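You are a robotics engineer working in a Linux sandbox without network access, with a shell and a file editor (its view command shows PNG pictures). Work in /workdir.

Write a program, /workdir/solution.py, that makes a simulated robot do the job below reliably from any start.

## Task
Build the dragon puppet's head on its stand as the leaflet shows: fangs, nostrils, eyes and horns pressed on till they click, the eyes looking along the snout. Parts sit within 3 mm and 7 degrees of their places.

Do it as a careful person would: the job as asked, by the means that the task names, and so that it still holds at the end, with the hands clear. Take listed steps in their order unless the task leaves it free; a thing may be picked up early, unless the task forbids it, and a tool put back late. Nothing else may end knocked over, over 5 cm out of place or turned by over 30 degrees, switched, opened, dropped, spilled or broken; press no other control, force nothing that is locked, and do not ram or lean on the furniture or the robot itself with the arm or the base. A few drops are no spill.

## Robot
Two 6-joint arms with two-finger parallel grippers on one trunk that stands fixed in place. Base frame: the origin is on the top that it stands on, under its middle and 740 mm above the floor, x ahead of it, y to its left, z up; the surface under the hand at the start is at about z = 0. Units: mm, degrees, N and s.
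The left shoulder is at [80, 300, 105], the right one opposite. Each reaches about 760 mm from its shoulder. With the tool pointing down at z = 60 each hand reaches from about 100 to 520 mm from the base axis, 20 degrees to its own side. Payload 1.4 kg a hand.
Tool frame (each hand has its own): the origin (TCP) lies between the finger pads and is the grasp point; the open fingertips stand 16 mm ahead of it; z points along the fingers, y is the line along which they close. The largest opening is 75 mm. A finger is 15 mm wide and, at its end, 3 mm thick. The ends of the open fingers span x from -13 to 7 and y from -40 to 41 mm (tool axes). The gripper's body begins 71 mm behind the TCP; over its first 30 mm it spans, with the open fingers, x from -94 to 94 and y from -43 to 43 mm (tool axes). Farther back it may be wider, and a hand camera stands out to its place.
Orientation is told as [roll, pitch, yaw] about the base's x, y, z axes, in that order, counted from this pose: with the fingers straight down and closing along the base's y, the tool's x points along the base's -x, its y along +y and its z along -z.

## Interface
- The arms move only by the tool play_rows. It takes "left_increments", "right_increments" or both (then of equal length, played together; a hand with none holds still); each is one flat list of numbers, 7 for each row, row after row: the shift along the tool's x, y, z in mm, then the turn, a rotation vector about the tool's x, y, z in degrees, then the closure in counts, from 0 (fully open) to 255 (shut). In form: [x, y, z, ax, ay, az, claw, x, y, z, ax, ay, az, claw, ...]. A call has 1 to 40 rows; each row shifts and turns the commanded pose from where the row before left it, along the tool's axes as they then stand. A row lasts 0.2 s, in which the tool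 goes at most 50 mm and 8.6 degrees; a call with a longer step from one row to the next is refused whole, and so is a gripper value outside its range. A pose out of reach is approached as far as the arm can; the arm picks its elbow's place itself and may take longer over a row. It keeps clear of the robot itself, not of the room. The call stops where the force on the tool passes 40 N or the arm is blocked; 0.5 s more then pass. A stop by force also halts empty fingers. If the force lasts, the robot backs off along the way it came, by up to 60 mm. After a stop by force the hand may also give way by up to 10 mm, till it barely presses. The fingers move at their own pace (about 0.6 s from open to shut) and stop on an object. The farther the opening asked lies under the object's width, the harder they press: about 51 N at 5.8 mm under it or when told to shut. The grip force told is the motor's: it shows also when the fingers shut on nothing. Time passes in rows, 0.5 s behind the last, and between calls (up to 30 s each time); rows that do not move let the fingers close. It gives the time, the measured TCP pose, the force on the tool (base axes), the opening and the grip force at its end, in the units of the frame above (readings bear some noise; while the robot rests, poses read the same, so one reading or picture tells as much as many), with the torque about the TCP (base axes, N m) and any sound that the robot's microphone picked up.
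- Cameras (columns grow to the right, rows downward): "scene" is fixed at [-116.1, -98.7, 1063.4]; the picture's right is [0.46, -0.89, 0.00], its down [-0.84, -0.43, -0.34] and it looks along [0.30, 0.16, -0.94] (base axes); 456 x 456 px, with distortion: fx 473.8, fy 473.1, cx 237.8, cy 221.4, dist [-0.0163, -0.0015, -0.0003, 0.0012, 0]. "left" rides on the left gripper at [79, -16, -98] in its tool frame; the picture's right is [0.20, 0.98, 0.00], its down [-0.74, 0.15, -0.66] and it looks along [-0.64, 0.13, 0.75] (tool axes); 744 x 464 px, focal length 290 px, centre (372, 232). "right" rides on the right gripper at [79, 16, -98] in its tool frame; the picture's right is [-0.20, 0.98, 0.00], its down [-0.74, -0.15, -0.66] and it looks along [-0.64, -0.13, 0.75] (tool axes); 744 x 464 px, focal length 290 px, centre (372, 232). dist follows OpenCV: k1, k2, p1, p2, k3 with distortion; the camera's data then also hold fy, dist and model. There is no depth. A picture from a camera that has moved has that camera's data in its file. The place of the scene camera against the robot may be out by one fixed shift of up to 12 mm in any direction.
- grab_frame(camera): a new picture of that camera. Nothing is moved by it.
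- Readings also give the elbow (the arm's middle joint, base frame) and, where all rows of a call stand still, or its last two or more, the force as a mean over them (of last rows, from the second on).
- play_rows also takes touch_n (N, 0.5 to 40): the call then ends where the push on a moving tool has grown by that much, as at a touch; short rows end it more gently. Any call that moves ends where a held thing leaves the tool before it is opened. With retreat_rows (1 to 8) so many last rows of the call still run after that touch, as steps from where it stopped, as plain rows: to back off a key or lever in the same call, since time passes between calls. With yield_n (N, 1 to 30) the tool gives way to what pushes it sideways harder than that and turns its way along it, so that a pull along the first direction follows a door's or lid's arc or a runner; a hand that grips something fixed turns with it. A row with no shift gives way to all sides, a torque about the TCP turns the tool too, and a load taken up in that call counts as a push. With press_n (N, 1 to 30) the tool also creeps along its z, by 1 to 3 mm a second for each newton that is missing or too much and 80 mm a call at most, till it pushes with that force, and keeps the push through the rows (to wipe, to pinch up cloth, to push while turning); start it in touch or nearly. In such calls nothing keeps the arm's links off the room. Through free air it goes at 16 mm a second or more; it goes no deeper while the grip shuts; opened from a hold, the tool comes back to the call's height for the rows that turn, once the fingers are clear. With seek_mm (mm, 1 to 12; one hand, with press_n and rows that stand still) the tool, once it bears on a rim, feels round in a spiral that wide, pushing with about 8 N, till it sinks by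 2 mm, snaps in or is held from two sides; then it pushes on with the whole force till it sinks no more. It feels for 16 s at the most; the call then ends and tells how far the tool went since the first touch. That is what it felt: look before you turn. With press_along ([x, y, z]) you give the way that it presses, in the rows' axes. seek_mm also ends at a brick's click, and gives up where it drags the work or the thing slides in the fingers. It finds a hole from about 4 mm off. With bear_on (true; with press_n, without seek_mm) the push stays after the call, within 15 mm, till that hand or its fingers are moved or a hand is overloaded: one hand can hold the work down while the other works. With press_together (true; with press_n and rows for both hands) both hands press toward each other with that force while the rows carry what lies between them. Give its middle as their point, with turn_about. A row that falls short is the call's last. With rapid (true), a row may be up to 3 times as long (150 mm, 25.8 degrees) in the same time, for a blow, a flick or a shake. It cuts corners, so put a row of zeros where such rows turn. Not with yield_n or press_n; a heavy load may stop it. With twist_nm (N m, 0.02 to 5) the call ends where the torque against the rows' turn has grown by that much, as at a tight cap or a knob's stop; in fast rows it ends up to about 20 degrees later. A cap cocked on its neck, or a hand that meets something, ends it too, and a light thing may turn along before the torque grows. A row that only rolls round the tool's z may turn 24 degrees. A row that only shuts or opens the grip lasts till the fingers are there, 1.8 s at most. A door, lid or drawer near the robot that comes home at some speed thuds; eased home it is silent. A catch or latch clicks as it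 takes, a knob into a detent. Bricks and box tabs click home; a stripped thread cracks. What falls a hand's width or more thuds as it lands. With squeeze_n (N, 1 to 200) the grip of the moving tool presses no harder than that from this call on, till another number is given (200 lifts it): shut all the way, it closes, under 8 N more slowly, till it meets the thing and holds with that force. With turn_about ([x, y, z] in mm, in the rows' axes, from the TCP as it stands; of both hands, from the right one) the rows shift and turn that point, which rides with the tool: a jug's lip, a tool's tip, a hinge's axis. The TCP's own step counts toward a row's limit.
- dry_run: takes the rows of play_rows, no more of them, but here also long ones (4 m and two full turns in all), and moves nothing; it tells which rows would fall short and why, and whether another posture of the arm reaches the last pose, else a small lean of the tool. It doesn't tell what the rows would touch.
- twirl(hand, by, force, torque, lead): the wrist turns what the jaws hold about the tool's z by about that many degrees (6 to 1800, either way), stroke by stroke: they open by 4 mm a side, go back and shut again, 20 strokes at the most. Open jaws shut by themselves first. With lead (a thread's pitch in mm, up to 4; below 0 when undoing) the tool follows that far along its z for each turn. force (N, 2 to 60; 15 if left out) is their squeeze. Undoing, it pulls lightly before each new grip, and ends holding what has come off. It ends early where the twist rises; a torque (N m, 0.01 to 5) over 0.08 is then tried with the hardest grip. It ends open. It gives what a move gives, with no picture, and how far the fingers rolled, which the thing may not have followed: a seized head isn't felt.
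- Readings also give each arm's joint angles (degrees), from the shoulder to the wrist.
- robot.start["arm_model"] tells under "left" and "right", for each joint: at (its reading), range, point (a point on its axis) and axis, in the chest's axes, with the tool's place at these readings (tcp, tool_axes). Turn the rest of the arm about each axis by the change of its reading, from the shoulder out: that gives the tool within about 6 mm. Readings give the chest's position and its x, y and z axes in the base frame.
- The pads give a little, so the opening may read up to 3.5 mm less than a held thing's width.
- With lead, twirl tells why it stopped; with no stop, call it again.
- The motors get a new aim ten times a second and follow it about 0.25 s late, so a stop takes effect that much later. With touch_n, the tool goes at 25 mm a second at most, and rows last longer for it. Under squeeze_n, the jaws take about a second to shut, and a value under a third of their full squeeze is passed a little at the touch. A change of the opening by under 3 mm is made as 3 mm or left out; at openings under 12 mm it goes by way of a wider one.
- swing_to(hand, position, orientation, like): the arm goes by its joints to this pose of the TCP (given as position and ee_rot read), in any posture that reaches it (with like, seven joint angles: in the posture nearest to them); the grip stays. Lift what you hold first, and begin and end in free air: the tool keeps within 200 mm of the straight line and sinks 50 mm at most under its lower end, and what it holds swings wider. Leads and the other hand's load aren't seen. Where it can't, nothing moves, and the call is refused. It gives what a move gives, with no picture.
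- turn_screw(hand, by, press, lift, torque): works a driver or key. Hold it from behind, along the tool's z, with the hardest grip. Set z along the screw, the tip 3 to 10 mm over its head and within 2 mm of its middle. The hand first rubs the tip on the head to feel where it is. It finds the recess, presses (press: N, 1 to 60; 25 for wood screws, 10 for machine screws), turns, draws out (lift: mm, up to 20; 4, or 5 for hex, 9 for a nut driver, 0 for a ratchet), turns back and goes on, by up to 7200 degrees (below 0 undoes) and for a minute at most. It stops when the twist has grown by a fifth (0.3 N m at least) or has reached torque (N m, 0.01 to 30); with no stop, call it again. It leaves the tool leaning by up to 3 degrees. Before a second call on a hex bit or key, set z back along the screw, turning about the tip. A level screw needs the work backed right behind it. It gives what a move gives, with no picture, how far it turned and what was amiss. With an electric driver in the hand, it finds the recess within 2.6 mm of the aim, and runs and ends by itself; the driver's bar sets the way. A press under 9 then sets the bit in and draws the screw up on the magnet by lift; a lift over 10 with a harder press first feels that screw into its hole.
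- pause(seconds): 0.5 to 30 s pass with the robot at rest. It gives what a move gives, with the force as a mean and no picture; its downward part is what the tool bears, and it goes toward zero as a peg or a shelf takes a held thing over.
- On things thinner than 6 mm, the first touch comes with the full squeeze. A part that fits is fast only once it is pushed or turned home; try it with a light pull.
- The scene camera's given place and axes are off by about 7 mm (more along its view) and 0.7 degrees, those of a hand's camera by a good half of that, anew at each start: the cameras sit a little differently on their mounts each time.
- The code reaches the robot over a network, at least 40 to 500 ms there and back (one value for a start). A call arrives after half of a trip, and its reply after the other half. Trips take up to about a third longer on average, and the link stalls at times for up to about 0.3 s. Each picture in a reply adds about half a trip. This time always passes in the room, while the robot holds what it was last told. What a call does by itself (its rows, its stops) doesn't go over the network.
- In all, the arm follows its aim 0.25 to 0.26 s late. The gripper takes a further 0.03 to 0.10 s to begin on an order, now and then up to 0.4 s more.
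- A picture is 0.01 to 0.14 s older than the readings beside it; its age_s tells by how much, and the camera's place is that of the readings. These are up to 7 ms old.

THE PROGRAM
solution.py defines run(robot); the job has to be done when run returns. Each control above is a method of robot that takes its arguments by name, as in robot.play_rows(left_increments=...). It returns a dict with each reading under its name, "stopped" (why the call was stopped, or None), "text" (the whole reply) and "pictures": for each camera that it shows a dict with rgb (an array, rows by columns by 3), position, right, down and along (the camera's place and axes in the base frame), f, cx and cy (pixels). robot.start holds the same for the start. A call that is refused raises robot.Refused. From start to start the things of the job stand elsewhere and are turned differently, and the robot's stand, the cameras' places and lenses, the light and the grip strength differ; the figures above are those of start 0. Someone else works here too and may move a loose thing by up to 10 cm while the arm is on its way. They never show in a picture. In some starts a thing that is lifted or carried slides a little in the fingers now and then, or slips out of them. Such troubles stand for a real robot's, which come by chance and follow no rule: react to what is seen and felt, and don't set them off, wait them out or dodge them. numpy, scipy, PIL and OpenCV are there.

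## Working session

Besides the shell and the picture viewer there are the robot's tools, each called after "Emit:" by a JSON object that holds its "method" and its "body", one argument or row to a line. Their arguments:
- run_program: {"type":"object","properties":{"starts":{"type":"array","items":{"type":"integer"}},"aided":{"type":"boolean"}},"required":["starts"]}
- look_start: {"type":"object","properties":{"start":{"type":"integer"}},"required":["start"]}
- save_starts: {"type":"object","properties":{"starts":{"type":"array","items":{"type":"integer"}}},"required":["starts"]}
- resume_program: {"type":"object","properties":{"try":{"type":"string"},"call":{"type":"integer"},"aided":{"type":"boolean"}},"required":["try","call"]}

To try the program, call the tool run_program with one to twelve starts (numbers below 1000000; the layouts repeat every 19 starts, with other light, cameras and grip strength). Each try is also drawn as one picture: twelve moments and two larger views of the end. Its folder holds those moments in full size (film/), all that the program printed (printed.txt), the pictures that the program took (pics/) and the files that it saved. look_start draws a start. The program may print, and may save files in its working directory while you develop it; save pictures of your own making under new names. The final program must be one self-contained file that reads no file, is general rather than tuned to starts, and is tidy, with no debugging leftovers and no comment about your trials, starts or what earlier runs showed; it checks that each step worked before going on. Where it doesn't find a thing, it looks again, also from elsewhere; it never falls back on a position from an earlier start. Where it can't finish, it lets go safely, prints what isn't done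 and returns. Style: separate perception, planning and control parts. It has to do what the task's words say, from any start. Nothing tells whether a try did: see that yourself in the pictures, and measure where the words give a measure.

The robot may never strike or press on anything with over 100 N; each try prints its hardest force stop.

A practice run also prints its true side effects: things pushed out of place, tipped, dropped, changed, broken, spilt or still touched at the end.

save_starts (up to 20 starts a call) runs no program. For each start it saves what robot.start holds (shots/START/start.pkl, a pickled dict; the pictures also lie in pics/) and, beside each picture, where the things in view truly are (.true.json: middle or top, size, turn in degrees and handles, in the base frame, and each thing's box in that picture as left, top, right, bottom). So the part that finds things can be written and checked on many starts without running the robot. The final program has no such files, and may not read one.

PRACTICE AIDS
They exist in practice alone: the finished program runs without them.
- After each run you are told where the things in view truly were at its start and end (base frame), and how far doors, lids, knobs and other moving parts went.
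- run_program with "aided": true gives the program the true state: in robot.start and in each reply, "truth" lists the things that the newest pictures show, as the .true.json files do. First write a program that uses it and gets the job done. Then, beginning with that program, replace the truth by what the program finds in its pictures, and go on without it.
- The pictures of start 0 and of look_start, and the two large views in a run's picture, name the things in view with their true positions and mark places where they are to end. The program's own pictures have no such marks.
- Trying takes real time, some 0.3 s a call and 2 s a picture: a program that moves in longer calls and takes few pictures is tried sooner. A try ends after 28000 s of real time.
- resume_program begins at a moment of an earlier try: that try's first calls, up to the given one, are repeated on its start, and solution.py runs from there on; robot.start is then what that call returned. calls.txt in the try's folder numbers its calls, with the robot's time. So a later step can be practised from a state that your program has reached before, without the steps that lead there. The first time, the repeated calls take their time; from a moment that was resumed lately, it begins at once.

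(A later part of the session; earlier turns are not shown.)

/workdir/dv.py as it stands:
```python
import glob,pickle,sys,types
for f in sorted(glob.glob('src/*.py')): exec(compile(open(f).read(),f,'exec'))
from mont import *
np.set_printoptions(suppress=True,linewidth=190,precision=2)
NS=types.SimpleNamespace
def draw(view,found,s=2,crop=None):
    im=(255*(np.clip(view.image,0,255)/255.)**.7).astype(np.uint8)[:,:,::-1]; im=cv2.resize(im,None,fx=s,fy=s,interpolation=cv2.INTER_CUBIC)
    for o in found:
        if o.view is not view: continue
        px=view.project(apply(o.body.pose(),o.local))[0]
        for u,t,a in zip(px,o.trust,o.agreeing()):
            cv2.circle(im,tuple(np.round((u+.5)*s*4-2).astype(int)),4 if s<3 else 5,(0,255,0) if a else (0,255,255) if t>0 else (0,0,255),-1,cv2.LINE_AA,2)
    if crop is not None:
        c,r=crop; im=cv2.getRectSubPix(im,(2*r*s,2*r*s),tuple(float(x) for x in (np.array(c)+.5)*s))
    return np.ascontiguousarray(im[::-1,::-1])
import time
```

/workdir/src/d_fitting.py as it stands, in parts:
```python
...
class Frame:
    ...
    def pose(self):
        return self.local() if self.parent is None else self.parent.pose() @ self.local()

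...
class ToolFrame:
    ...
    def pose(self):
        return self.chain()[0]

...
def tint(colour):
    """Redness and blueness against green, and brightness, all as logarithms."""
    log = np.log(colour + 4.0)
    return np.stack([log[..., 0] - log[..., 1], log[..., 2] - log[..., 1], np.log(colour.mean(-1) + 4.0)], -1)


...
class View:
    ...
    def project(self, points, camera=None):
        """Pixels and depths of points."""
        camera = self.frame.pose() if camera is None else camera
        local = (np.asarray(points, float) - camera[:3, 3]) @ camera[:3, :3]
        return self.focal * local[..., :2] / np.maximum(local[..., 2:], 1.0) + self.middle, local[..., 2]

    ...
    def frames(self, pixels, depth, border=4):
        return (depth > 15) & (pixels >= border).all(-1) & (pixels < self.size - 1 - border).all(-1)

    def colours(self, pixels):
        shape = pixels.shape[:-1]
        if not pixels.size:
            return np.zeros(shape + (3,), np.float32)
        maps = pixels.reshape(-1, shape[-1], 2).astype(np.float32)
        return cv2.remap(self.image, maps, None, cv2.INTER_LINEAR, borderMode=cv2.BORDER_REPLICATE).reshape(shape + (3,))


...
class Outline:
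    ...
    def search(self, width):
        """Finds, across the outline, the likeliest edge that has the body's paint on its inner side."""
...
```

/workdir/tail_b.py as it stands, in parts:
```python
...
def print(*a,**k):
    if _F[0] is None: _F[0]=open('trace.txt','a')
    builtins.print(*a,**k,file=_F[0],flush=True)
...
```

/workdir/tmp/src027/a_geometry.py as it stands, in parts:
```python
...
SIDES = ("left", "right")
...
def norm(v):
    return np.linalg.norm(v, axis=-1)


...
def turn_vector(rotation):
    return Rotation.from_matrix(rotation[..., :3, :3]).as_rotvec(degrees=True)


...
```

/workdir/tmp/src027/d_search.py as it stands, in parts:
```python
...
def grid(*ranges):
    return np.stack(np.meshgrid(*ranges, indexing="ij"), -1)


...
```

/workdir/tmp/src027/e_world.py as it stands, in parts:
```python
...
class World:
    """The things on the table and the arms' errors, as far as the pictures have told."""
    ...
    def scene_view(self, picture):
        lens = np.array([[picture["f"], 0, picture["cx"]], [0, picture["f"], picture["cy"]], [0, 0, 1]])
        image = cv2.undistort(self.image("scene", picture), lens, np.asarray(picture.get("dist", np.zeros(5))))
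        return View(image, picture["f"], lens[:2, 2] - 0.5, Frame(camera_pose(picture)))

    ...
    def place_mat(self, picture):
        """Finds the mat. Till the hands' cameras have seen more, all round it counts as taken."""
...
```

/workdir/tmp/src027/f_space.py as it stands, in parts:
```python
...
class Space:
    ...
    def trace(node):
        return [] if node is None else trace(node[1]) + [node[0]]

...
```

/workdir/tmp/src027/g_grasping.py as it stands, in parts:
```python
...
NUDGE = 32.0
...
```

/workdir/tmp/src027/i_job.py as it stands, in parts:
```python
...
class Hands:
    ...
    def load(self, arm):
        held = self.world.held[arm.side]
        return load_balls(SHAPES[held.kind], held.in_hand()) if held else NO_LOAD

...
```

Emit:
{"method": "run_program", "body": {
  "starts": [19,21,22,23,24,25,26,28,30,31,33,37],
  "aided": true
}}

```text
start 19: the program ran to its end; ended at 4226 s after 1682 calls; force stops 0; side effects: none; picture: runs/027_start19/film.png
truly, at the start (base frame, mm): lower jaw middle [345.0, 372.0, 28.0], turned -90.0 degrees; dragon skull middle [440.0, 379.0, 44.0], turned -90.0 degrees; yellow locking pin middle [328.0, -61.0, 15.0], turned -108.0 degrees; orange snout crest middle [410.0, -145.0, 31.0], turned -90.0 degrees; red neck frill middle [465.0, -195.0, 48.0], turned -90.0 degrees; purple ear middle [410.0, -220.0, 36.0], turned -90.0 degrees; purple ear middle [410.0, -270.0, 36.0], turned -90.0 degrees; white fang middle [298.0, 338.0, 15.0], turned -34.0 degrees; white fang middle [217.0, 43.0, 15.0], turned 46.0 degrees; white fang middle [208.0, 295.0, 15.0], turned -4.0 degrees; lime nostril middle [151.0, -183.0, 6.0], turned 71.0 degrees; round eye middle [358.0, -363.0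, 13.0], turned 84.0 degrees; yellow horn middle [295.0, -100.0, 15.0], turned 65.0 degrees; lime nostril middle [328.0, -162.0, 15.0], turned 37.0 degrees; round eye middle [338.0, -268.0, 22.0], turned -21.0 degrees; yellow horn middle [247.0, -207.0, 15.0], turned -47.0 degrees
truly, at the end (base frame, mm): lower jaw middle [370.0, 87.0, 83.0], turned -90.0 degrees; red tongue middle [370.0, 163.0, 87.0], turned -90.0 degrees; dragon skull middle [372.0, 91.0, 117.0], turned -91.0 degrees; yellow locking pin middle [358.0, -8.0, 92.0], turned 88.0 degrees; orange snout crest middle [373.0, 152.0, 133.0], turned 89.0 degrees; red neck frill middle [370.0, -20.0, 168.0], turned 178.0 degrees; purple ear middle [353.0, 17.0, 156.0], turned -91.0 degrees; purple ear middle [389.0, 16.0, 156.0], turned -91.0 degrees; white fang middle [387.0, 143.0, 91.0], turned 102.0 degrees; white fang middle [387.0, 183.0, 91.0], turned -178.0 degrees; lime nostril middle [386.0, 197.0, 130.0], turned 144.0 degrees; round eye middle [387.0, 91.0, 155.0], turned -90.0 degrees; yellow horn middle [388.0, 51.0, 168.0], turned -121.0 degrees; lime nostril middle [361.0, 197.0, 130.0], turned 36.0 degrees; round eye middle [357.0, 91.0, 155.0], turned -91.0 degrees; yellow horn middle [354.0, 52.0, 168.0], turned -151.0 degrees
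ja40 to38 fa75 fa82 fa64 fa120 sk40 pi411 cr107 no74 no63 ey128 ey96 ea44 ea42 ho68 ho72 fr47 86min

start 21: the program ran to its end; ended at 4435 s after 1762 calls; force stops 0; side effects: none; picture: runs/027_start21/film.png
truly, at the start (base frame, mm): lower jaw middle [345.0, 472.0, 28.0], turned -90.0 degrees; red tongue middle [216.0, 524.0, 14.0], turned 165.0 degrees; dragon skull middle [440.0, 479.0, 44.0], turned -90.0 degrees; yellow locking pin middle [298.0, 55.0, 15.0], turned 4.0 degrees; orange snout crest middle [410.0, -45.0, 31.0], turned -90.0 degrees; red neck frill middle [465.0, -95.0, 48.0], turned -90.0 degrees; purple ear middle [410.0, -120.0, 36.0], turned -90.0 degrees; purple ear middle [410.0, -170.0, 36.0], turned -90.0 degrees; white fang middle [246.0, 101.0, 15.0], turned 23.0 degrees; white fang middle [215.0, 96.0, 15.0], turned -24.0 degrees; lime nostril middle [298.0, -140.0, 15.0], turned -81.0 degrees; round eye middle [211.0, -283.0, 12.0], turned 159.0 degrees; yellow horn middle [155.0, -26.0, 6.0], turned -178.0 degrees; lime nostril middle [345.0, -37.0, 15.0], turned 94.0 degrees; round eye middle [102.0, -82.0, 13.0], turned 31.0 degrees; yellow horn middle [382.0, -157.0, 15.0], turned -52.0 degrees
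truly, at the end (base frame, mm): lower jaw middle [370.0, 187.0, 83.0], turned -90.0 degrees; red tongue middle [371.0, 263.0, 87.0], turned -91.0 degrees; dragon skull middle [372.0, 191.0, 117.0], turned -90.0 degrees; yellow locking pin middle [358.0, 92.0, 92.0], turned -87.0 degrees; orange snout crest middle [410.0, -45.0, 31.0], turned -90.0 degrees; red neck frill middle [371.0, 81.0, 168.0], turned 0.0 degrees; purple ear middle [410.0, -120.0, 36.0], turned -90.0 degrees; purple ear middle [410.0, -170.0, 36.0], turned -90.0 degrees; white fang middle [387.0, 243.0, 91.0], turned 168.0 degrees; lime nostril middle [360.0, 297.0, 130.0], turned 88.0 degrees; round eye middle [357.0, 191.0, 155.0], turned -93.0 degrees; yellow horn middle [388.0, 152.0, 168.0], turned -162.0 degrees; lime nostril middle [385.0, 297.0, 130.0], turned -28.0 degrees; round eye middle [387.0, 191.0, 155.0], turned -90.0 degrees; yellow horn middle [354.0, 152.0, 168.0], turned -42.0 degrees; blue felt board middle [350.0, 195.0, 15.0], turned -90.0 degrees
ja44 to61 fa74 fa92 fa101 fa145 sk47 pi106 CREST!101 no48 no64 ey123 ey92 EAR!102 EAR!104 ho68 ho256 fr83 NoWay('no clear path') 82min

start 22: the program ran to its end; ended at 3335 s after 1337 calls; force stops 0; side effects: none; picture: runs/027_start22/film.png
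truly, at the start (base frame, mm): lower jaw middle [345.0, 372.0, 28.0], turned -90.0 degrees; red tongue middle [234.0, 414.0, 14.0], turned -147.0 degrees; dragon skull middle [440.0, 379.0, 44.0], turned -90.0 degrees; yellow locking pin middle [247.0, -95.0, 15.0], turned 152.0 degrees; orange snout crest middle [410.0, -145.0, 31.0], turned -90.0 degrees; red neck frill middle [465.0, -195.0, 48.0], turned -90.0 degrees; purple ear middle [410.0, -220.0, 36.0], turned -90.0 degrees; purple ear middle [410.0, -270.0, 36.0], turned -90.0 degrees; white fang middle [288.0, 294.0, 15.0], turned 67.0 degrees; white fang middle [219.0, 345.0, 15.0], turned -20.0 degrees; white fang middle [261.0, 12.0, 15.0], turned -44.0 degrees; white fang middle [202.0, 53.0, 15.0], turned 87.0 degrees; lime nostril middle [265.0, -172.0, 15.0], turned 176.0 degrees; round eye middle [133.0, -191.0, 13.0], turned 69.0 degrees; yellow horn middle [344.0, -186.0, 15.0], turned 74.0 degrees; lime nostril middle [138.0, -246.0, 6.0], turned 8.0 degrees
truly, at the end (base frame, mm): lower jaw middle [370.0, 87.0, 83.0], turned -90.0 degrees; red tongue middle [370.0, 163.0, 87.0], turned -90.0 degrees; dragon skull middle [370.0, 91.0, 117.0], turned -90.0 degrees; yellow locking pin middle [360.0, -7.0, 92.0], turned -90.0 degrees; orange snout crest middle [370.0, 153.0, 133.0], turned -90.0 degrees; red neck frill middle [372.0, -17.0, 168.0], turned -180.0 degrees; purple ear middle [389.0, 18.0, 156.0], turned -90.0 degrees; purple ear middle [353.0, 17.0, 156.0], turned -90.0 degrees; white fang middle [386.0, 143.0, 91.0], turned -157.0 degrees; white fang middle [353.0, 183.0, 91.0], turned 175.0 degrees; white fang middle [386.0, 183.0, 91.0], turned 86.0 degrees; lime nostril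 middle [357.0, 197.0, 130.0], turned -147.0 degrees; round eye middle [355.0, 91.0, 155.0], turned -89.0 degrees; yellow horn middle [388.0, 52.0, 168.0], turned -127.0 degrees; lime nostril middle [382.0, 197.0, 130.0], turned 57.0 degrees; round eye middle [385.0, 91.0, 155.0], turned -90.0 degrees
ja43 to36 fa103 fa79 fa70 fa162 sk50 pi112 cr48 no74 no53 ey67 ey87 ea42 ea45 ho76 ho72 fr40 68min

start 23: the program ran to its end; ended at 3388 s after 1433 calls; force stops 0; side effects: none; picture: runs/027_start23/film.png
truly, at the start (base frame, mm): lower jaw middle [338.0, 547.0, 28.0], turned -79.0 degrees; red tongue middle [196.0, 488.0, 14.0], turned 161.0 degrees; dragon skull middle [440.0, 479.0, 44.0], turned -90.0 degrees; yellow locking pin middle [207.0, 115.0, 14.0], turned 41.0 degrees; orange snout crest middle [410.0, -45.0, 31.0], turned -90.0 degrees; red neck frill middle [465.0, -95.0, 48.0], turned -90.0 degrees; purple ear middle [410.0, -120.0, 36.0], turned -90.0 degrees; purple ear middle [410.0, -170.0, 36.0], turned -90.0 degrees; white fang middle [213.0, 429.0, 15.0], turned 86.0 degrees; white fang middle [257.0, 121.0, 15.0], turned 62.0 degrees; white fang middle [294.0, 150.0, 15.0], turned -50.0 degrees; white fang middle [307.0, 389.0, 15.0], turned 60.0 degrees; lime nostril middle [297.0, 2.0, 15.0], turned 11.0 degrees; round eye middle [111.0, -57.0, 13.0], turned 75.0 degrees; yellow horn middle [386.0, -131.0, 15.0], turned 18.0 degrees; lime nostril middle [292.0, -221.0, 15.0], turned -4.0 degrees
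truly, at the end (base frame, mm): lower jaw middle [370.0, 187.0, 83.0], turned -90.0 degrees; red tongue middle [370.0, 263.0, 87.0], turned -90.0 degrees; dragon skull middle [372.0, 191.0, 117.0], turned -91.0 degrees; yellow locking pin middle [358.0, 92.0, 92.0], turned 3.0 degrees; orange snout crest middle [373.0, 252.0, 133.0], turned 89.0 degrees; red neck frill middle [369.0, 80.0, 168.0], turned 179.0 degrees; purple ear middle [352.0, 117.0, 156.0], turned -91.0 degrees; purple ear middle [388.0, 117.0, 156.0], turned -91.0 degrees; white fang middle [386.0, 283.0, 91.0], turned 155.0 degrees; white fang middle [353.0, 283.0, 91.0], turned -156.0 degrees; white fang middle [353.0, 243.0, 91.0], turned 174.0 degrees; lime nostril middle [387.0, 297.0, 130.0], turned 44.0 degrees; round eye middle [357.0, 191.0, 155.0], turned -93.0 degrees; yellow horn middle [354.0, 152.0, 168.0], turned -97.0 degrees; lime nostril middle [362.0, 297.0, 130.0], turned 21.0 degrees; round eye middle [387.0, 191.0, 155.0], turned -91.0 degrees
ja45 to44 fa112 fa131 fa76 fa77 sk53 pi91 cr99 no70 no70 ey49 ey64 ea42 ea49 ho170 ho63 fr54 74min

start 24: the program ran to its end; ended at 4114 s after 1810 calls; force stops 0; side effects: drg frill is still touched; picture: runs/027_start24/film.png
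truly, at the start (base frame, mm): lower jaw middle [345.0, 372.0, 28.0], turned -90.0 degrees; red tongue middle [255.0, 425.0, 14.0], turned -90.0 degrees; dragon skull middle [515.0, 319.0, 34.0], turned 91.0 degrees; yellow locking pin middle [290.0, 19.0, 15.0], turned -157.0 degrees; orange snout crest middle [410.0, -145.0, 31.0], turned -90.0 degrees; red neck frill middle [465.0, -195.0, 48.0], turned -90.0 degrees; purple ear middle [410.0, -220.0, 36.0], turned -90.0 degrees; purple ear middle [410.0, -270.0, 36.0], turned -90.0 degrees; white fang middle [209.0, 333.0, 15.0], turned -39.0 degrees; white fang middle [183.0, -36.0, 6.0], turned -90.0 degrees; white fang middle [290.0, 404.0, 15.0], turned -67.0 degrees; white fang middle [250.0, 32.0, 15.0], turned 57.0 degrees; lime nostril middle [261.0, -279.0, 15.0], turned 7.0 degrees; round eye middle [380.0, -262.0, 22.0], turned -23.0 degrees; yellow horn middle [141.0, -178.0, 6.0], turned 172.0 degrees; lime nostril middle [241.0, -240.0, 15.0], turned 94.0 degrees
truly, at the end (base frame, mm): lower jaw middle [377.0, 86.0, 83.0], turned -86.0 degrees; dragon skull middle [379.0, 90.0, 117.0], turned -87.0 degrees; yellow locking pin middle [363.0, -10.0, 92.0], turned 91.0 degrees; orange snout crest middle [376.0, 152.0, 133.0], turned -87.0 degrees; red neck frill middle [369.0, -10.0, 194.0], turned -179.0 degrees; purple ear middle [400.0, 18.0, 156.0], turned -87.0 degrees; purple ear middle [365.0, 15.0, 156.0], turned -87.0 degrees; lime nostril middle [362.0, 196.0, 130.0], turned 98.0 degrees; round eye middle [394.0, 91.0, 155.0], turned -87.0 degrees; yellow horn middle [398.0, 52.0, 168.0], turned 73.0 degrees; lime nostril middle [387.0, 197.0, 130.0], turned 105.0 degrees; round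 eye middle [364.0, 90.0, 155.0], turned -88.0 degrees; yellow horn middle [364.0, 51.0, 168.0], turned 65.0 degrees; head stand middle [377.0, 94.0, 42.0], turned -86.0 degrees; blue felt board middle [350.0, 95.0, 15.0], turned -90.0 degrees; dragon leaflet middle [632.0, 94.0, 133.0], turned -91.0 degrees
ja34 to47 fa73 fa87 fa92 fa93 sk92 pi185 cr81 no58 no78 ey82 ey65 ea50 ea45 ho91 ho335 TimeoutError('dev limit') 85min

start 25: the program ran to its end; ended at 3337 s after 1345 calls; force stops 0; side effects: none; picture: runs/027_start25/film.png
truly, at the start (base frame, mm): lower jaw middle [345.0, 372.0, 28.0], turned -90.0 degrees; red tongue middle [264.0, 396.0, 14.0], turned 77.0 degrees; dragon skull middle [440.0, 379.0, 44.0], turned -90.0 degrees; yellow locking pin middle [214.0, 2.0, 15.0], turned 2.0 degrees; orange snout crest middle [410.0, -145.0, 31.0], turned -90.0 degrees; red neck frill middle [465.0, -195.0, 48.0], turned -90.0 degrees; purple ear middle [410.0, -220.0, 36.0], turned -90.0 degrees; purple ear middle [410.0, -270.0, 36.0], turned -90.0 degrees; white fang middle [231.0, 300.0, 15.0], turned -36.0 degrees; white fang middle [205.0, 329.0, 15.0], turned -26.0 degrees; white fang middle [250.0, 170.0, 18.0], turned -90.0 degrees; lime nostril middle [340.0, -290.0, 15.0], turned -98.0 degrees; round eye middle [142.0, -192.0, 13.0], turned 153.0 degrees; yellow horn middle [155.0, -87.0, 6.0], turned 165.0 degrees; lime nostril middle [190.0, -250.0, 6.0], turned 111.0 degrees; round eye middle [331.0, -190.0, 22.0], turned -104.0 degrees
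truly, at the end (base frame, mm): lower jaw middle [370.0, 87.0, 83.0], turned -90.0 degrees; red tongue middle [370.0, 163.0, 87.0], turned -90.0 degrees; dragon skull middle [370.0, 91.0, 117.0], turned -90.0 degrees; yellow locking pin middle [359.0, -8.0, 92.0], turned 63.0 degrees; orange snout crest middle [370.0, 153.0, 133.0], turned -90.0 degrees; red neck frill middle [371.0, -22.0, 168.0], turned -180.0 degrees; purple ear middle [388.0, 18.0, 156.0], turned -90.0 degrees; purple ear middle [353.0, 17.0, 156.0], turned -90.0 degrees; white fang middle [386.0, 183.0, 91.0], turned -69.0 degrees; white fang middle [353.0, 183.0, 91.0], turned 170.0 degrees; lime nostril middle [383.0, 197.0, 130.0], turned -112.0 degrees; round eye middle [355.0, 91.0, 155.0], turned -91.0 degrees; yellow horn middle [353.0, 52.0, 168.0], turned 180.0 degrees; lime nostril middle [358.0, 197.0, 130.0], turned -90.0 degrees; round eye middle [385.0, 91.0, 155.0], turned -90.0 degrees; yellow horn middle [387.0, 52.0, 168.0], turned -59.0 degrees
ja40 to57 fa35 fa84 fa59 fa173 sk55 pi52 cr45 no89 no113 ey55 ey85 ea52 ea39 ho92 ho71 fr68 70min

start 26: the program ran to its end; ended at 4980 s after 1691 calls; force stops 0; side effects: none; picture: runs/027_start26/film.png
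truly, at the start (base frame, mm): lower jaw middle [345.0, 372.0, 28.0], turned -90.0 degrees; red tongue middle [255.0, 425.0, 14.0], turned -90.0 degrees; dragon skull middle [440.0, 379.0, 44.0], turned -90.0 degrees; yellow locking pin middle [292.0, -15.0, 15.0], turned -166.0 degrees; orange snout crest middle [410.0, -145.0, 31.0], turned -90.0 degrees; red neck frill middle [465.0, -195.0, 48.0], turned -90.0 degrees; purple ear middle [410.0, -220.0, 36.0], turned -90.0 degrees; purple ear middle [410.0, -270.0, 36.0], turned -90.0 degrees; white fang middle [287.0, 322.0, 15.0], turned 30.0 degrees; white fang middle [179.0, 20.0, 9.0], turned -120.0 degrees; white fang middle [250.0, 215.0, 18.0], turned -90.0 degrees; white fang middle [212.0, 329.0, 15.0], turned 28.0 degrees; lime nostril middle [375.0, -326.0, 15.0], turned 51.0 degrees; round eye middle [89.0, -164.0, 13.0], turned -78.0 degrees; yellow horn middle [219.0, -319.0, 16.0], turned -168.0 degrees; lime nostril middle [222.0, -249.0, 15.0], turned -53.0 degrees
truly, at the end (base frame, mm): lower jaw middle [370.0, 86.0, 83.0], turned -90.0 degrees; dragon skull middle [370.0, 90.0, 117.0], turned -89.0 degrees; yellow locking pin middle [357.0, -9.0, 92.0], turned -92.0 degrees; orange snout crest middle [370.0, 152.0, 133.0], turned -89.0 degrees; red neck frill middle [465.0, -195.0, 48.0], turned -90.0 degrees; purple ear middle [389.0, 17.0, 156.0], turned -89.0 degrees; purple ear middle [353.0, 16.0, 156.0], turned -89.0 degrees; white fang middle [179.0, 20.0, 9.0], turned -120.0 degrees; lime nostril middle [357.0, 196.0, 130.0], turned 79.0 degrees; round eye middle [355.0, 90.0, 155.0], turned -88.0 degrees; yellow horn middle [354.0, 51.0, 168.0], turned 177.0 degrees; lime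 nostril middle [382.0, 196.0, 130.0], turned -75.0 degrees; round eye middle [385.0, 90.0, 155.0], turned -88.0 degrees; yellow horn middle [388.0, 51.0, 168.0], turned 170.0 degrees; head stand middle [370.0, 95.0, 42.0], turned -90.0 degrees; blue felt board middle [350.0, 95.0, 15.0], turned -90.0 degrees
ja55 to36 fa45 fa93 FANG!277 FANG!335 sk45 pi139 cr101 no52 no74 ey47 ey70 ea47 ea50 ho74 ho102 TimeoutError('dev limit') 86min

start 28: the program ran to its end; ended at 3380 s after 1457 calls; force stops 0; side effects: none; picture: runs/027_start28/film.png
truly, at the start (base frame, mm): lower jaw middle [345.0, 372.0, 28.0], turned -90.0 degrees; red tongue middle [207.0, 401.0, 14.0], turned 114.0 degrees; dragon skull middle [440.0, 379.0, 44.0], turned -90.0 degrees; yellow locking pin middle [271.0, 35.0, 15.0], turned -117.0 degrees; orange snout crest middle [410.0, -145.0, 31.0], turned -90.0 degrees; red neck frill middle [465.0, -195.0, 48.0], turned -90.0 degrees; purple ear middle [410.0, -220.0, 36.0], turned -90.0 degrees; purple ear middle [410.0, -270.0, 36.0], turned -90.0 degrees; white fang middle [260.0, 321.0, 15.0], turned -43.0 degrees; white fang middle [161.0, 37.0, 6.0], turned 138.0 degrees; white fang middle [281.0, 365.0, 15.0], turned 40.0 degrees; white fang middle [207.0, 292.0, 15.0], turned -58.0 degrees; lime nostril middle [187.0, -89.0, 6.0], turned 81.0 degrees; round eye middle [350.0, -142.0, 22.0], turned 43.0 degrees; yellow horn middle [303.0, -140.0, 15.0], turned -17.0 degrees; lime nostril middle [352.0, -255.0, 15.0], turned 10.0 degrees
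truly, at the end (base frame, mm): lower jaw middle [370.0, 87.0, 83.0], turned -90.0 degrees; red tongue middle [371.0, 163.0, 87.0], turned -90.0 degrees; dragon skull middle [371.0, 92.0, 117.0], turned -90.0 degrees; yellow locking pin middle [360.0, -8.0, 92.0], turned 63.0 degrees; orange snout crest middle [371.0, 153.0, 133.0], turned -90.0 degrees; red neck frill middle [370.0, -20.0, 168.0], turned -180.0 degrees; purple ear middle [389.0, 18.0, 156.0], turned -90.0 degrees; purple ear middle [353.0, 17.0, 156.0], turned -90.0 degrees; white fang middle [354.0, 143.0, 91.0], turned 174.0 degrees; white fang middle [387.0, 183.0, 91.0], turned 106.0 degrees; white fang middle [354.0, 183.0, 91.0], turned 175.0 degrees; lime nostril middle [384.0, 197.0, 130.0], turned 115.0 degrees; round eye middle [386.0, 91.0, 155.0], turned -90.0 degrees; yellow horn middle [388.0, 52.0, 168.0], turned -110.0 degrees; lime nostril middle [359.0, 198.0, 130.0], turned -73.0 degrees; round eye middle [356.0, 92.0, 155.0], turned -91.0 degrees
ja45 to54 fa84 fa100 fa64 fa105 sk47 pi53 cr55 no53 no265 ey103 ey70 ea47 ea50 ho80 ho58 fr48 72min

start 30: the program ran to its end; ended at 4112 s after 1536 calls; force stops 0; side effects: none; picture: runs/027_start30/film.png
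truly, at the start (base frame, mm): lower jaw middle [345.0, 372.0, 28.0], turned -90.0 degrees; red tongue middle [255.0, 425.0, 14.0], turned -90.0 degrees; dragon skull middle [440.0, 379.0, 44.0], turned -90.0 degrees; yellow locking pin middle [320.0, -52.0, 15.0], turned -154.0 degrees; orange snout crest middle [410.0, -145.0, 31.0], turned -90.0 degrees; red neck frill middle [465.0, -195.0, 48.0], turned -90.0 degrees; purple ear middle [410.0, -220.0, 36.0], turned -90.0 degrees; purple ear middle [410.0, -270.0, 36.0], turned -90.0 degrees; white fang middle [213.0, 406.0, 15.0], turned -58.0 degrees; white fang middle [276.0, 321.0, 15.0], turned 130.0 degrees; white fang middle [191.0, 337.0, 6.0], turned 38.0 degrees; white fang middle [290.0, 349.0, 15.0], turned -20.0 degrees; lime nostril middle [365.0, -205.0, 15.0], turned 79.0 degrees; round eye middle [346.0, -168.0, 22.0], turned -166.0 degrees; yellow horn middle [217.0, -322.0, 16.0], turned -143.0 degrees; lime nostril middle [394.0, -327.0, 15.0], turned -126.0 degrees
truly, at the end (base frame, mm): lower jaw middle [374.0, 86.0, 83.0], turned -88.0 degrees; red tongue middle [371.0, 162.0, 87.0], turned -88.0 degrees; dragon skull middle [374.0, 90.0, 117.0], turned -88.0 degrees; orange snout crest middle [372.0, 152.0, 133.0], turned 92.0 degrees; white fang middle [389.0, 143.0, 91.0], turned -41.0 degrees; white fang middle [387.0, 183.0, 91.0], turned -130.0 degrees; lime nostril middle [382.0, 197.0, 130.0], turned 53.0 degrees; lime nostril middle [357.0, 196.0, 130.0], turned -164.0 degrees
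ja38 to43 fa78 fa74 fa66 fa95 sk50 pi226 cr108 no64 no68 ey77 ey72 ea58 ea57 ho132 ho68 fr81 82min

start 31: the program ran to its end; ended at 0 s after 0 calls; force stops 0; side effects: none; picture: runs/027_start31/film.png
truly, at the start (base frame, mm): lower jaw middle [345.0, 322.0, 28.0], turned -90.0 degrees; red tongue middle [232.0, 356.0, 14.0], turned 88.0 degrees; dragon skull middle [447.0, 371.0, 44.0], turned -99.0 degrees; yellow locking pin middle [224.0, -118.0, 15.0], turned -3.0 degrees; orange snout crest middle [410.0, -195.0, 31.0], turned -90.0 degrees; red neck frill middle [465.0, -245.0, 48.0], turned -90.0 degrees; purple ear middle [410.0, -270.0, 36.0], turned -90.0 degrees; purple ear middle [410.0, -320.0, 36.0], turned -90.0 degrees; white fang middle [148.0, 28.0, 6.0], turned -93.0 degrees; white fang middle [193.0, 308.0, 9.0], turned 114.0 degrees; white fang middle [194.0, -63.0, 10.0], turned -136.0 degrees; lime nostril middle [257.0, -174.0, 15.0], turned -73.0 degrees; round eye middle [144.0, -173.0, 13.0], turned 107.0 degrees; yellow horn middle [340.0, -432.0, 6.0], turned 91.0 degrees; lime nostril middle [286.0, -241.0, 15.0], turned -110.0 degrees; round eye middle [363.0, -233.0, 22.0], turned -10.0 degrees
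truly, at the end (base frame, mm): lower jaw middle [345.0, 322.0, 28.0], turned -90.0 degrees; red tongue middle [232.0, 356.0, 14.0], turned 88.0 degrees; dragon skull middle [447.0, 371.0, 44.0], turned -99.0 degrees; yellow locking pin middle [224.0, -118.0, 15.0], turned -3.0 degrees; orange snout crest middle [410.0, -195.0, 31.0], turned -90.0 degrees; red neck frill middle [465.0, -245.0, 48.0], turned -90.0 degrees; purple ear middle [410.0, -270.0, 36.0], turned -90.0 degrees; purple ear middle [410.0, -320.0, 36.0], turned -90.0 degrees; white fang middle [148.0, 28.0, 6.0], turned -93.0 degrees; white fang middle [193.0, 308.0, 9.0], turned 114.0 degrees; white fang middle [194.0, -63.0, 10.0], turned -136.0 degrees; lime nostril middle [257.0, -174.0, 15.0], turned -73.0 degrees; round eye middle [144.0, -173.0, 13.0], turned 107.0 degrees; yellow horn middle [340.0, -432.0, 6.0], turned 91.0 degrees; lime nostril middle [286.0, -241.0, 15.0], turned -110.0 degrees; round eye middle [363.0, -233.0, 22.0], turned -10.0 degrees
Trouble('the mat is not in sight') 0min

start 33: the program ran to its end; ended at 2855 s after 1252 calls; force stops 0; side effects: none; picture: runs/027_start33/film.png
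truly, at the start (base frame, mm): lower jaw middle [345.0, 272.0, 28.0], turned -90.0 degrees; red tongue middle [238.0, 308.0, 14.0], turned 89.0 degrees; dragon skull middle [440.0, 279.0, 44.0], turned -90.0 degrees; yellow locking pin middle [232.0, -84.0, 15.0], turned -2.0 degrees; orange snout crest middle [410.0, -245.0, 31.0], turned -90.0 degrees; red neck frill middle [465.0, -295.0, 48.0], turned -90.0 degrees; purple ear middle [410.0, -320.0, 36.0], turned -90.0 degrees; purple ear middle [410.0, -370.0, 36.0], turned -90.0 degrees; white fang middle [194.0, 205.0, 6.0], turned -171.0 degrees; white fang middle [273.0, 194.0, 15.0], turned 97.0 degrees; white fang middle [296.0, -158.0, 15.0], turned -60.0 degrees; white fang middle [250.0, 70.0, 18.0], turned -90.0 degrees; lime nostril middle [180.0, -200.0, 6.0], turned -16.0 degrees; round eye middle [285.0, -271.0, 22.0], turned -27.0 degrees; yellow horn middle [199.0, -312.0, 16.0], turned -131.0 degrees; lime nostril middle [313.0, -455.0, 6.0], turned -67.0 degrees
truly, at the end (base frame, mm): lower jaw middle [370.0, -13.0, 83.0], turned -90.0 degrees; red tongue middle [370.0, 63.0, 87.0], turned -90.0 degrees; dragon skull middle [370.0, -9.0, 117.0], turned -90.0 degrees; yellow locking pin middle [359.0, -108.0, 92.0], turned -91.0 degrees; orange snout crest middle [369.0, 53.0, 133.0], turned -90.0 degrees; red neck frill middle [369.0, -120.0, 168.0], turned -180.0 degrees; purple ear middle [352.0, -82.0, 156.0], turned 90.0 degrees; purple ear middle [388.0, -82.0, 156.0], turned 90.0 degrees; white fang middle [353.0, 83.0, 91.0], turned -119.0 degrees; white fang middle [386.0, 83.0, 91.0], turned 178.0 degrees; white fang middle [353.0, 43.0, 91.0], turned -157.0 degrees; white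 fang middle [386.0, 43.0, 91.0], turned 6.0 degrees; lime nostril middle [382.0, 97.0, 130.0], turned -17.0 degrees; round eye middle [385.0, -9.0, 155.0], turned -90.0 degrees; yellow horn middle [387.0, -48.0, 168.0], turned -62.0 degrees; lime nostril middle [357.0, 97.0, 130.0], turned -110.0 degrees
ja56 to46 fa58 fa71 fa99 fa108 sk99 pi93 cr45 no62 no85 ey45 ey42 ea39 ea44 ho52 ho94 fr38 63min

start 37: the program ran to its end; ended at 2774 s after 1196 calls; force stops 0; side effects: none; picture: runs/027_start37/film.png
truly, at the start (base frame, mm): lower jaw middle [345.0, 372.0, 28.0], turned -90.0 degrees; red tongue middle [255.0, 425.0, 14.0], turned -90.0 degrees; dragon skull middle [440.0, 379.0, 44.0], turned -90.0 degrees; yellow locking pin middle [302.0, -60.0, 15.0], turned 108.0 degrees; orange snout crest middle [410.0, -145.0, 31.0], turned -90.0 degrees; red neck frill middle [465.0, -195.0, 48.0], turned -90.0 degrees; purple ear middle [410.0, -220.0, 36.0], turned -90.0 degrees; purple ear middle [410.0, -270.0, 36.0], turned -90.0 degrees; white fang middle [203.0, 38.0, 15.0], turned -74.0 degrees; white fang middle [229.0, -1.0, 15.0], turned 19.0 degrees; lime nostril middle [201.0, -217.0, 15.0], turned -135.0 degrees; round eye middle [289.0, -365.0, 13.0], turned 69.0 degrees; yellow horn middle [342.0, -335.0, 15.0], turned -33.0 degrees; lime nostril middle [353.0, -178.0, 15.0], turned 56.0 degrees; round eye middle [363.0, -271.0, 22.0], turned 57.0 degrees; yellow horn middle [281.0, -214.0, 15.0], turned -4.0 degrees
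truly, at the end (base frame, mm): lower jaw middle [370.0, 87.0, 83.0], turned -90.0 degrees; red tongue middle [370.0, 163.0, 87.0], turned -90.0 degrees; dragon skull middle [370.0, 91.0, 117.0], turned -90.0 degrees; yellow locking pin middle [359.0, -8.0, 92.0], turned -90.0 degrees; orange snout crest middle [370.0, 152.0, 133.0], turned -90.0 degrees; red neck frill middle [369.0, -20.0, 168.0], turned -180.0 degrees; purple ear middle [388.0, 17.0, 156.0], turned -90.0 degrees; purple ear middle [352.0, 16.0, 156.0], turned -91.0 degrees; white fang middle [354.0, 143.0, 91.0], turned -163.0 degrees; white fang middle [354.0, 183.0, 91.0], turned 154.0 degrees; lime nostril middle [383.0, 197.0, 130.0], turned -108.0 degrees; round eye middle [385.0, 91.0, 155.0], turned -88.0 degrees; yellow horn middle [353.0, 52.0, 168.0], turned 177.0 degrees; lime nostril middle [358.0, 197.0, 130.0], turned 80.0 degrees; round eye middle [355.0, 91.0, 155.0], turned -90.0 degrees; yellow horn middle [387.0, 52.0, 168.0], turned -159.0 degrees
ja66 to54 fa66 fa83 fa75 fa111 sk47 pi80 cr42 no56 no49 ey55 ey76 ea45 ea45 ho71 ho64 fr48 62min
```

```bash
cd /workdir
python3 - <<'EOF'
import glob,re,collections
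C=collections.Counter()
for f in sorted(glob.glob('runs/027_start*/trace.txt')):
    k=f.split('start')[1].split('/')[0]; c=collections.Counter()
    for l in open(f):
        if re.match(r'^[a-z]+: ',l): c[l.strip()[:70]]+=1
        elif re.search('LOST|FORGET|NUDGE|EVENT',l): c[' '.join(l.split()[1:3 if 'LOST' not in l else 2])]+=1
    print(k,'; '.join(f'{a}'+(f' x{n}' if n>1 else '') for a,n in c.items()).replace('the ',''))
EOF
```

```text
19 pin: pin does not go in x2; pin: pin is not in grip; crest: right arm has met something x2; eye: eye is not in grip; EVENT thud; eye: right arm was stopped: stopped in row 21 (right hand): he; LOST
21 fang: left arm has met something x2; crest: no way to get at crest x16; ear: no way to get at ear x32; NUDGE horn x5; horn: horn is not where it was x3
22 NUDGE fang; fang: fang is no longer there; fang: fang is not where it was x2
23 horn: right arm has met something
24 skull: skull is not where it was; pin: pin is not in grip; EVENT None x2; EVENT thud; horn: right arm was stopped: stopped in row 8 (right hand): ar; FORGET horn; horn: horn is not in grip; horn: right arm has met something x3; NUDGE horn; horn: right arm was stopped: stopped in row 6 (right hand): ar; frill: frill does not go in; t: 4114.1
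25 fang: left arm has met something x3; fang: fang is not in grip; nostril: right arm has met something; eye: eye is not where it was
26 fang: fang is no longer there; fang: fang is not where it was x27; fang: no way to get at fang; fang: right arm does not get there x4; NUDGE fang; pin: there is no room for hand with pin
28 skull: left arm has met something; nostril: nostril does not go in x2; nostril: a pose is out of left arm's reach
30 
31 
33 skull: skull is not where it was x2
37 
```

View /workdir/runs/027_start31/pics/000_scene.png

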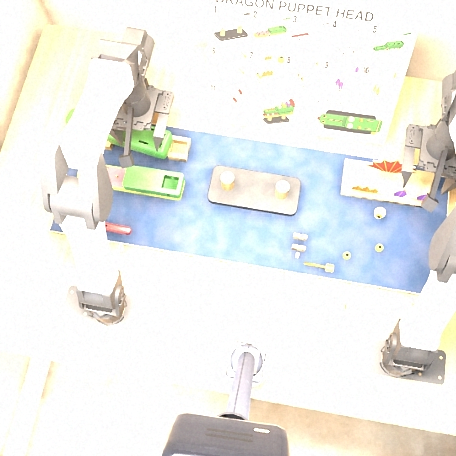

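Emit:
{"method": "save_starts", "body": {
  "starts": [31,100,101,102,103,104,105,106,107,108,109,110,111,112,113,114,115,116,117,118]
}}

```text
shots/31: start.pkl, pics/000_scene.true.json, pics/000_right.true.json, pics/000_left.true.json
shots/100: start.pkl, pics/000_scene.true.json, pics/000_right.true.json, pics/000_left.true.json
shots/101: start.pkl, pics/000_scene.true.json, pics/000_right.true.json, pics/000_left.true.json
shots/102: start.pkl, pics/000_scene.true.json, pics/000_right.true.json, pics/000_left.true.json
shots/103: start.pkl, pics/000_scene.true.json, pics/000_right.true.json, pics/000_left.true.json
shots/104: start.pkl, pics/000_scene.true.json, pics/000_right.true.json, pics/000_left.true.json
shots/105: start.pkl, pics/000_scene.true.json, pics/000_right.true.json, pics/000_left.true.json
shots/106: start.pkl, pics/000_scene.true.json, pics/000_right.true.json, pics/000_left.true.json
shots/107: start.pkl, pics/000_scene.true.json, pics/000_right.true.json, pics/000_left.true.json
shots/108: start.pkl, pics/000_scene.true.json, pics/000_right.true.json, pics/000_left.true.json
shots/109: start.pkl, pics/000_scene.true.json, pics/000_right.true.json, pics/000_left.true.json
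shots/110: start.pkl, pics/000_scene.true.json, pics/000_right.true.json, pics/000_left.true.json
shots/111: start.pkl, pics/000_scene.true.json, pics/000_right.true.json, pics/000_left.true.json
shots/112: start.pkl, pics/000_scene.true.json, pics/000_right.true.json, pics/000_left.true.json
shots/113: start.pkl, pics/000_scene.true.json, pics/000_right.true.json, pics/000_left.true.json
shots/114: start.pkl, pics/000_scene.true.json, pics/000_right.true.json, pics/000_left.true.json
shots/115: start.pkl, pics/000_scene.true.json, pics/000_right.true.json, pics/000_left.true.json
shots/116: start.pkl, pics/000_scene.true.json, pics/000_right.true.json, pics/000_left.true.json
shots/117: start.pkl, pics/000_scene.true.json, pics/000_right.true.json, pics/000_left.true.json
shots/118: start.pkl, pics/000_scene.true.json, pics/000_right.true.json, pics/000_left.true.json
```

Emit:
{"method": "save_starts", "body": {
  "starts": [119,120,121,122,123,124,125,126,127,128,129,130,131,132,133,134,135,136,137,138]
}}

```text
shots/119: start.pkl, pics/000_scene.true.json, pics/000_right.true.json, pics/000_left.true.json
shots/120: start.pkl, pics/000_scene.true.json, pics/000_right.true.json, pics/000_left.true.json
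shots/121: start.pkl, pics/000_scene.true.json, pics/000_right.true.json, pics/000_left.true.json
shots/122: start.pkl, pics/000_scene.true.json, pics/000_right.true.json, pics/000_left.true.json
shots/123: start.pkl, pics/000_scene.true.json, pics/000_right.true.json, pics/000_left.true.json
shots/124: start.pkl, pics/000_scene.true.json, pics/000_right.true.json, pics/000_left.true.json
shots/125: start.pkl, pics/000_scene.true.json, pics/000_right.true.json, pics/000_left.true.json
shots/126: start.pkl, pics/000_scene.true.json, pics/000_right.true.json, pics/000_left.true.json
shots/127: start.pkl, pics/000_scene.true.json, pics/000_right.true.json, pics/000_left.true.json
shots/128: start.pkl, pics/000_scene.true.json, pics/000_right.true.json, pics/000_left.true.json
shots/129: start.pkl, pics/000_scene.true.json, pics/000_right.true.json, pics/000_left.true.json
shots/130: start.pkl, pics/000_scene.true.json, pics/000_right.true.json, pics/000_left.true.json
shots/131: start.pkl, pics/000_scene.true.json, pics/000_right.true.json, pics/000_left.true.json
shots/132: start.pkl, pics/000_scene.true.json, pics/000_right.true.json, pics/000_left.true.json
shots/133: start.pkl, pics/000_scene.true.json, pics/000_right.true.json, pics/000_left.true.json
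shots/134: start.pkl, pics/000_scene.true.json, pics/000_right.true.json, pics/000_left.true.json
shots/135: start.pkl, pics/000_scene.true.json, pics/000_right.true.json, pics/000_left.true.json
shots/136: start.pkl, pics/000_scene.true.json, pics/000_right.true.json, pics/000_left.true.json
shots/137: start.pkl, pics/000_scene.true.json, pics/000_right.true.json, pics/000_left.true.json
shots/138: start.pkl, pics/000_scene.true.json, pics/000_right.true.json, pics/000_left.true.json
```

```bash
cd /workdir && export OMP_NUM_THREADS=1 OPENBLAS_NUM_THREADS=1; cat > tmp/m1.py <<'EOF'
from dv import *
import pickle,json,os
ks=sorted(int(k) for k in os.listdir('shots')); rows=[]
for k in ks:
    s=pickle.load(open(f'shots/{k}/start.pkl','rb')); dy={2:100,4:100,16:100,1:-100,10:-100,14:-100,8:-150,15:-200,12:-50}.get(k%19,0)
    w=World(s); v=w.scene_view(s['pictures']['scene']); P=grid(np.arange(230,480,10.),np.arange(-300,500,10.)+dy,[9.]).reshape(-1,3); px,d=v.project(P); ok=v.frames(px,d)
    c=v.colours(px[ok]); t=tint(c); b=t[:,1]-t[:,0]; col=np.median(c[b>np.percentile(b,60)],0)
    try: w.place_mat(s['pictures']['scene']); e=w.mat.pose(); r=f'{norm(e[:2,3]-[350,95+dy]):.0f}/{turn_vector(e)[2]:.0f}'
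    except Trouble: r='FAIL'
    hs=[]
    for side in SIDES:
        im=s['pictures'][side]['rgb'].astype(np.float32); t=tint(cv2.blur(im,(5,5))); b=t[...,1]-t[...,0]; hs.append(np.median(im[b>0.25],0).round() if (b>0.25).sum()>3000 else np.zeros(3))
    rows.append((col.mean(),k,col.round(),r,ok.mean(),hs))
for m,k,col,r,o,hs in sorted(rows,key=lambda r:r[0]):
    if m<55 or m>125 or r=='FAIL' or int(r.split('/')[0])>22: print(k,col,r,f'{o:.2f}',hs[0].mean().round(),hs[1].mean().round())
print('hand mat brightness',np.percentile([h.mean() for r in rows for h in r[5]],[0,5,25,50,75,95,100]).round())
print('hand tints',np.percentile([tint(h)[:2] for r in rows for h in r[5] if h.any()],[0,5,50,95,100],axis=0).round(2).T)
EOF
PYTHONPATH=.:$PYTHONPATH python3 tmp/m1.py
```

```text
115 [32. 39. 50.] 7/-0 1.00 67.0 65.0
135 [32. 42. 60.] 23/0 1.00 48.0 71.0
0 [35. 43. 58.] 11/1 1.00 60.0 75.0
120 [40. 46. 59.] 17/-1 1.00 50.0 72.0
128 [37. 46. 64.] 32/0 1.00 54.0 70.0
16 [40. 47. 63.] 28/-0 1.00 47.0 65.0
121 [39. 48. 64.] 18/0 1.00 47.0 67.0
6 [39. 47. 66.] 39/-0 1.00 52.0 80.0
111 [39. 49. 66.] 8/0 1.00 57.0 67.0
137 [44. 50. 62.] 41/0 1.00 61.0 77.0
125 [41. 50. 66.] 12/0 1.00 49.0 76.0
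118 [41. 50. 67.] 22/0 1.00 67.0 76.0
106 [40. 50. 68.] 7/0 1.00 52.0 71.0
109 [43. 51. 65.] 7/0 1.00 56.0 66.0
131 [45. 51. 64.] 10/-1 1.00 49.0 63.0
9 [43. 51. 66.] 23/-1 1.00 53.0 73.0
101 [46. 55. 72.] 31/-0 1.00 54.0 72.0
102 [49. 56. 72.] 26/0 1.00 49.0 74.0
107 [48. 57. 74.] 30/-0 1.00 58.0 75.0
108 [48. 60. 79.] 24/-1 1.00 49.0 64.0
122 [52. 63. 80.] 25/0 1.00 58.0 69.0
110 [ 60.  75. 105.] 35/0 1.00 67.0 121.0
31 [194. 219. 253.] FAIL 1.00 74.0 76.0
hand mat brightness [ 46.  49.  59.  67.  74.  92. 125.]
hand tints [[-0.3  -0.23 -0.15 -0.11 -0.06]
 [ 0.16  0.19  0.24  0.31  0.36]]
```

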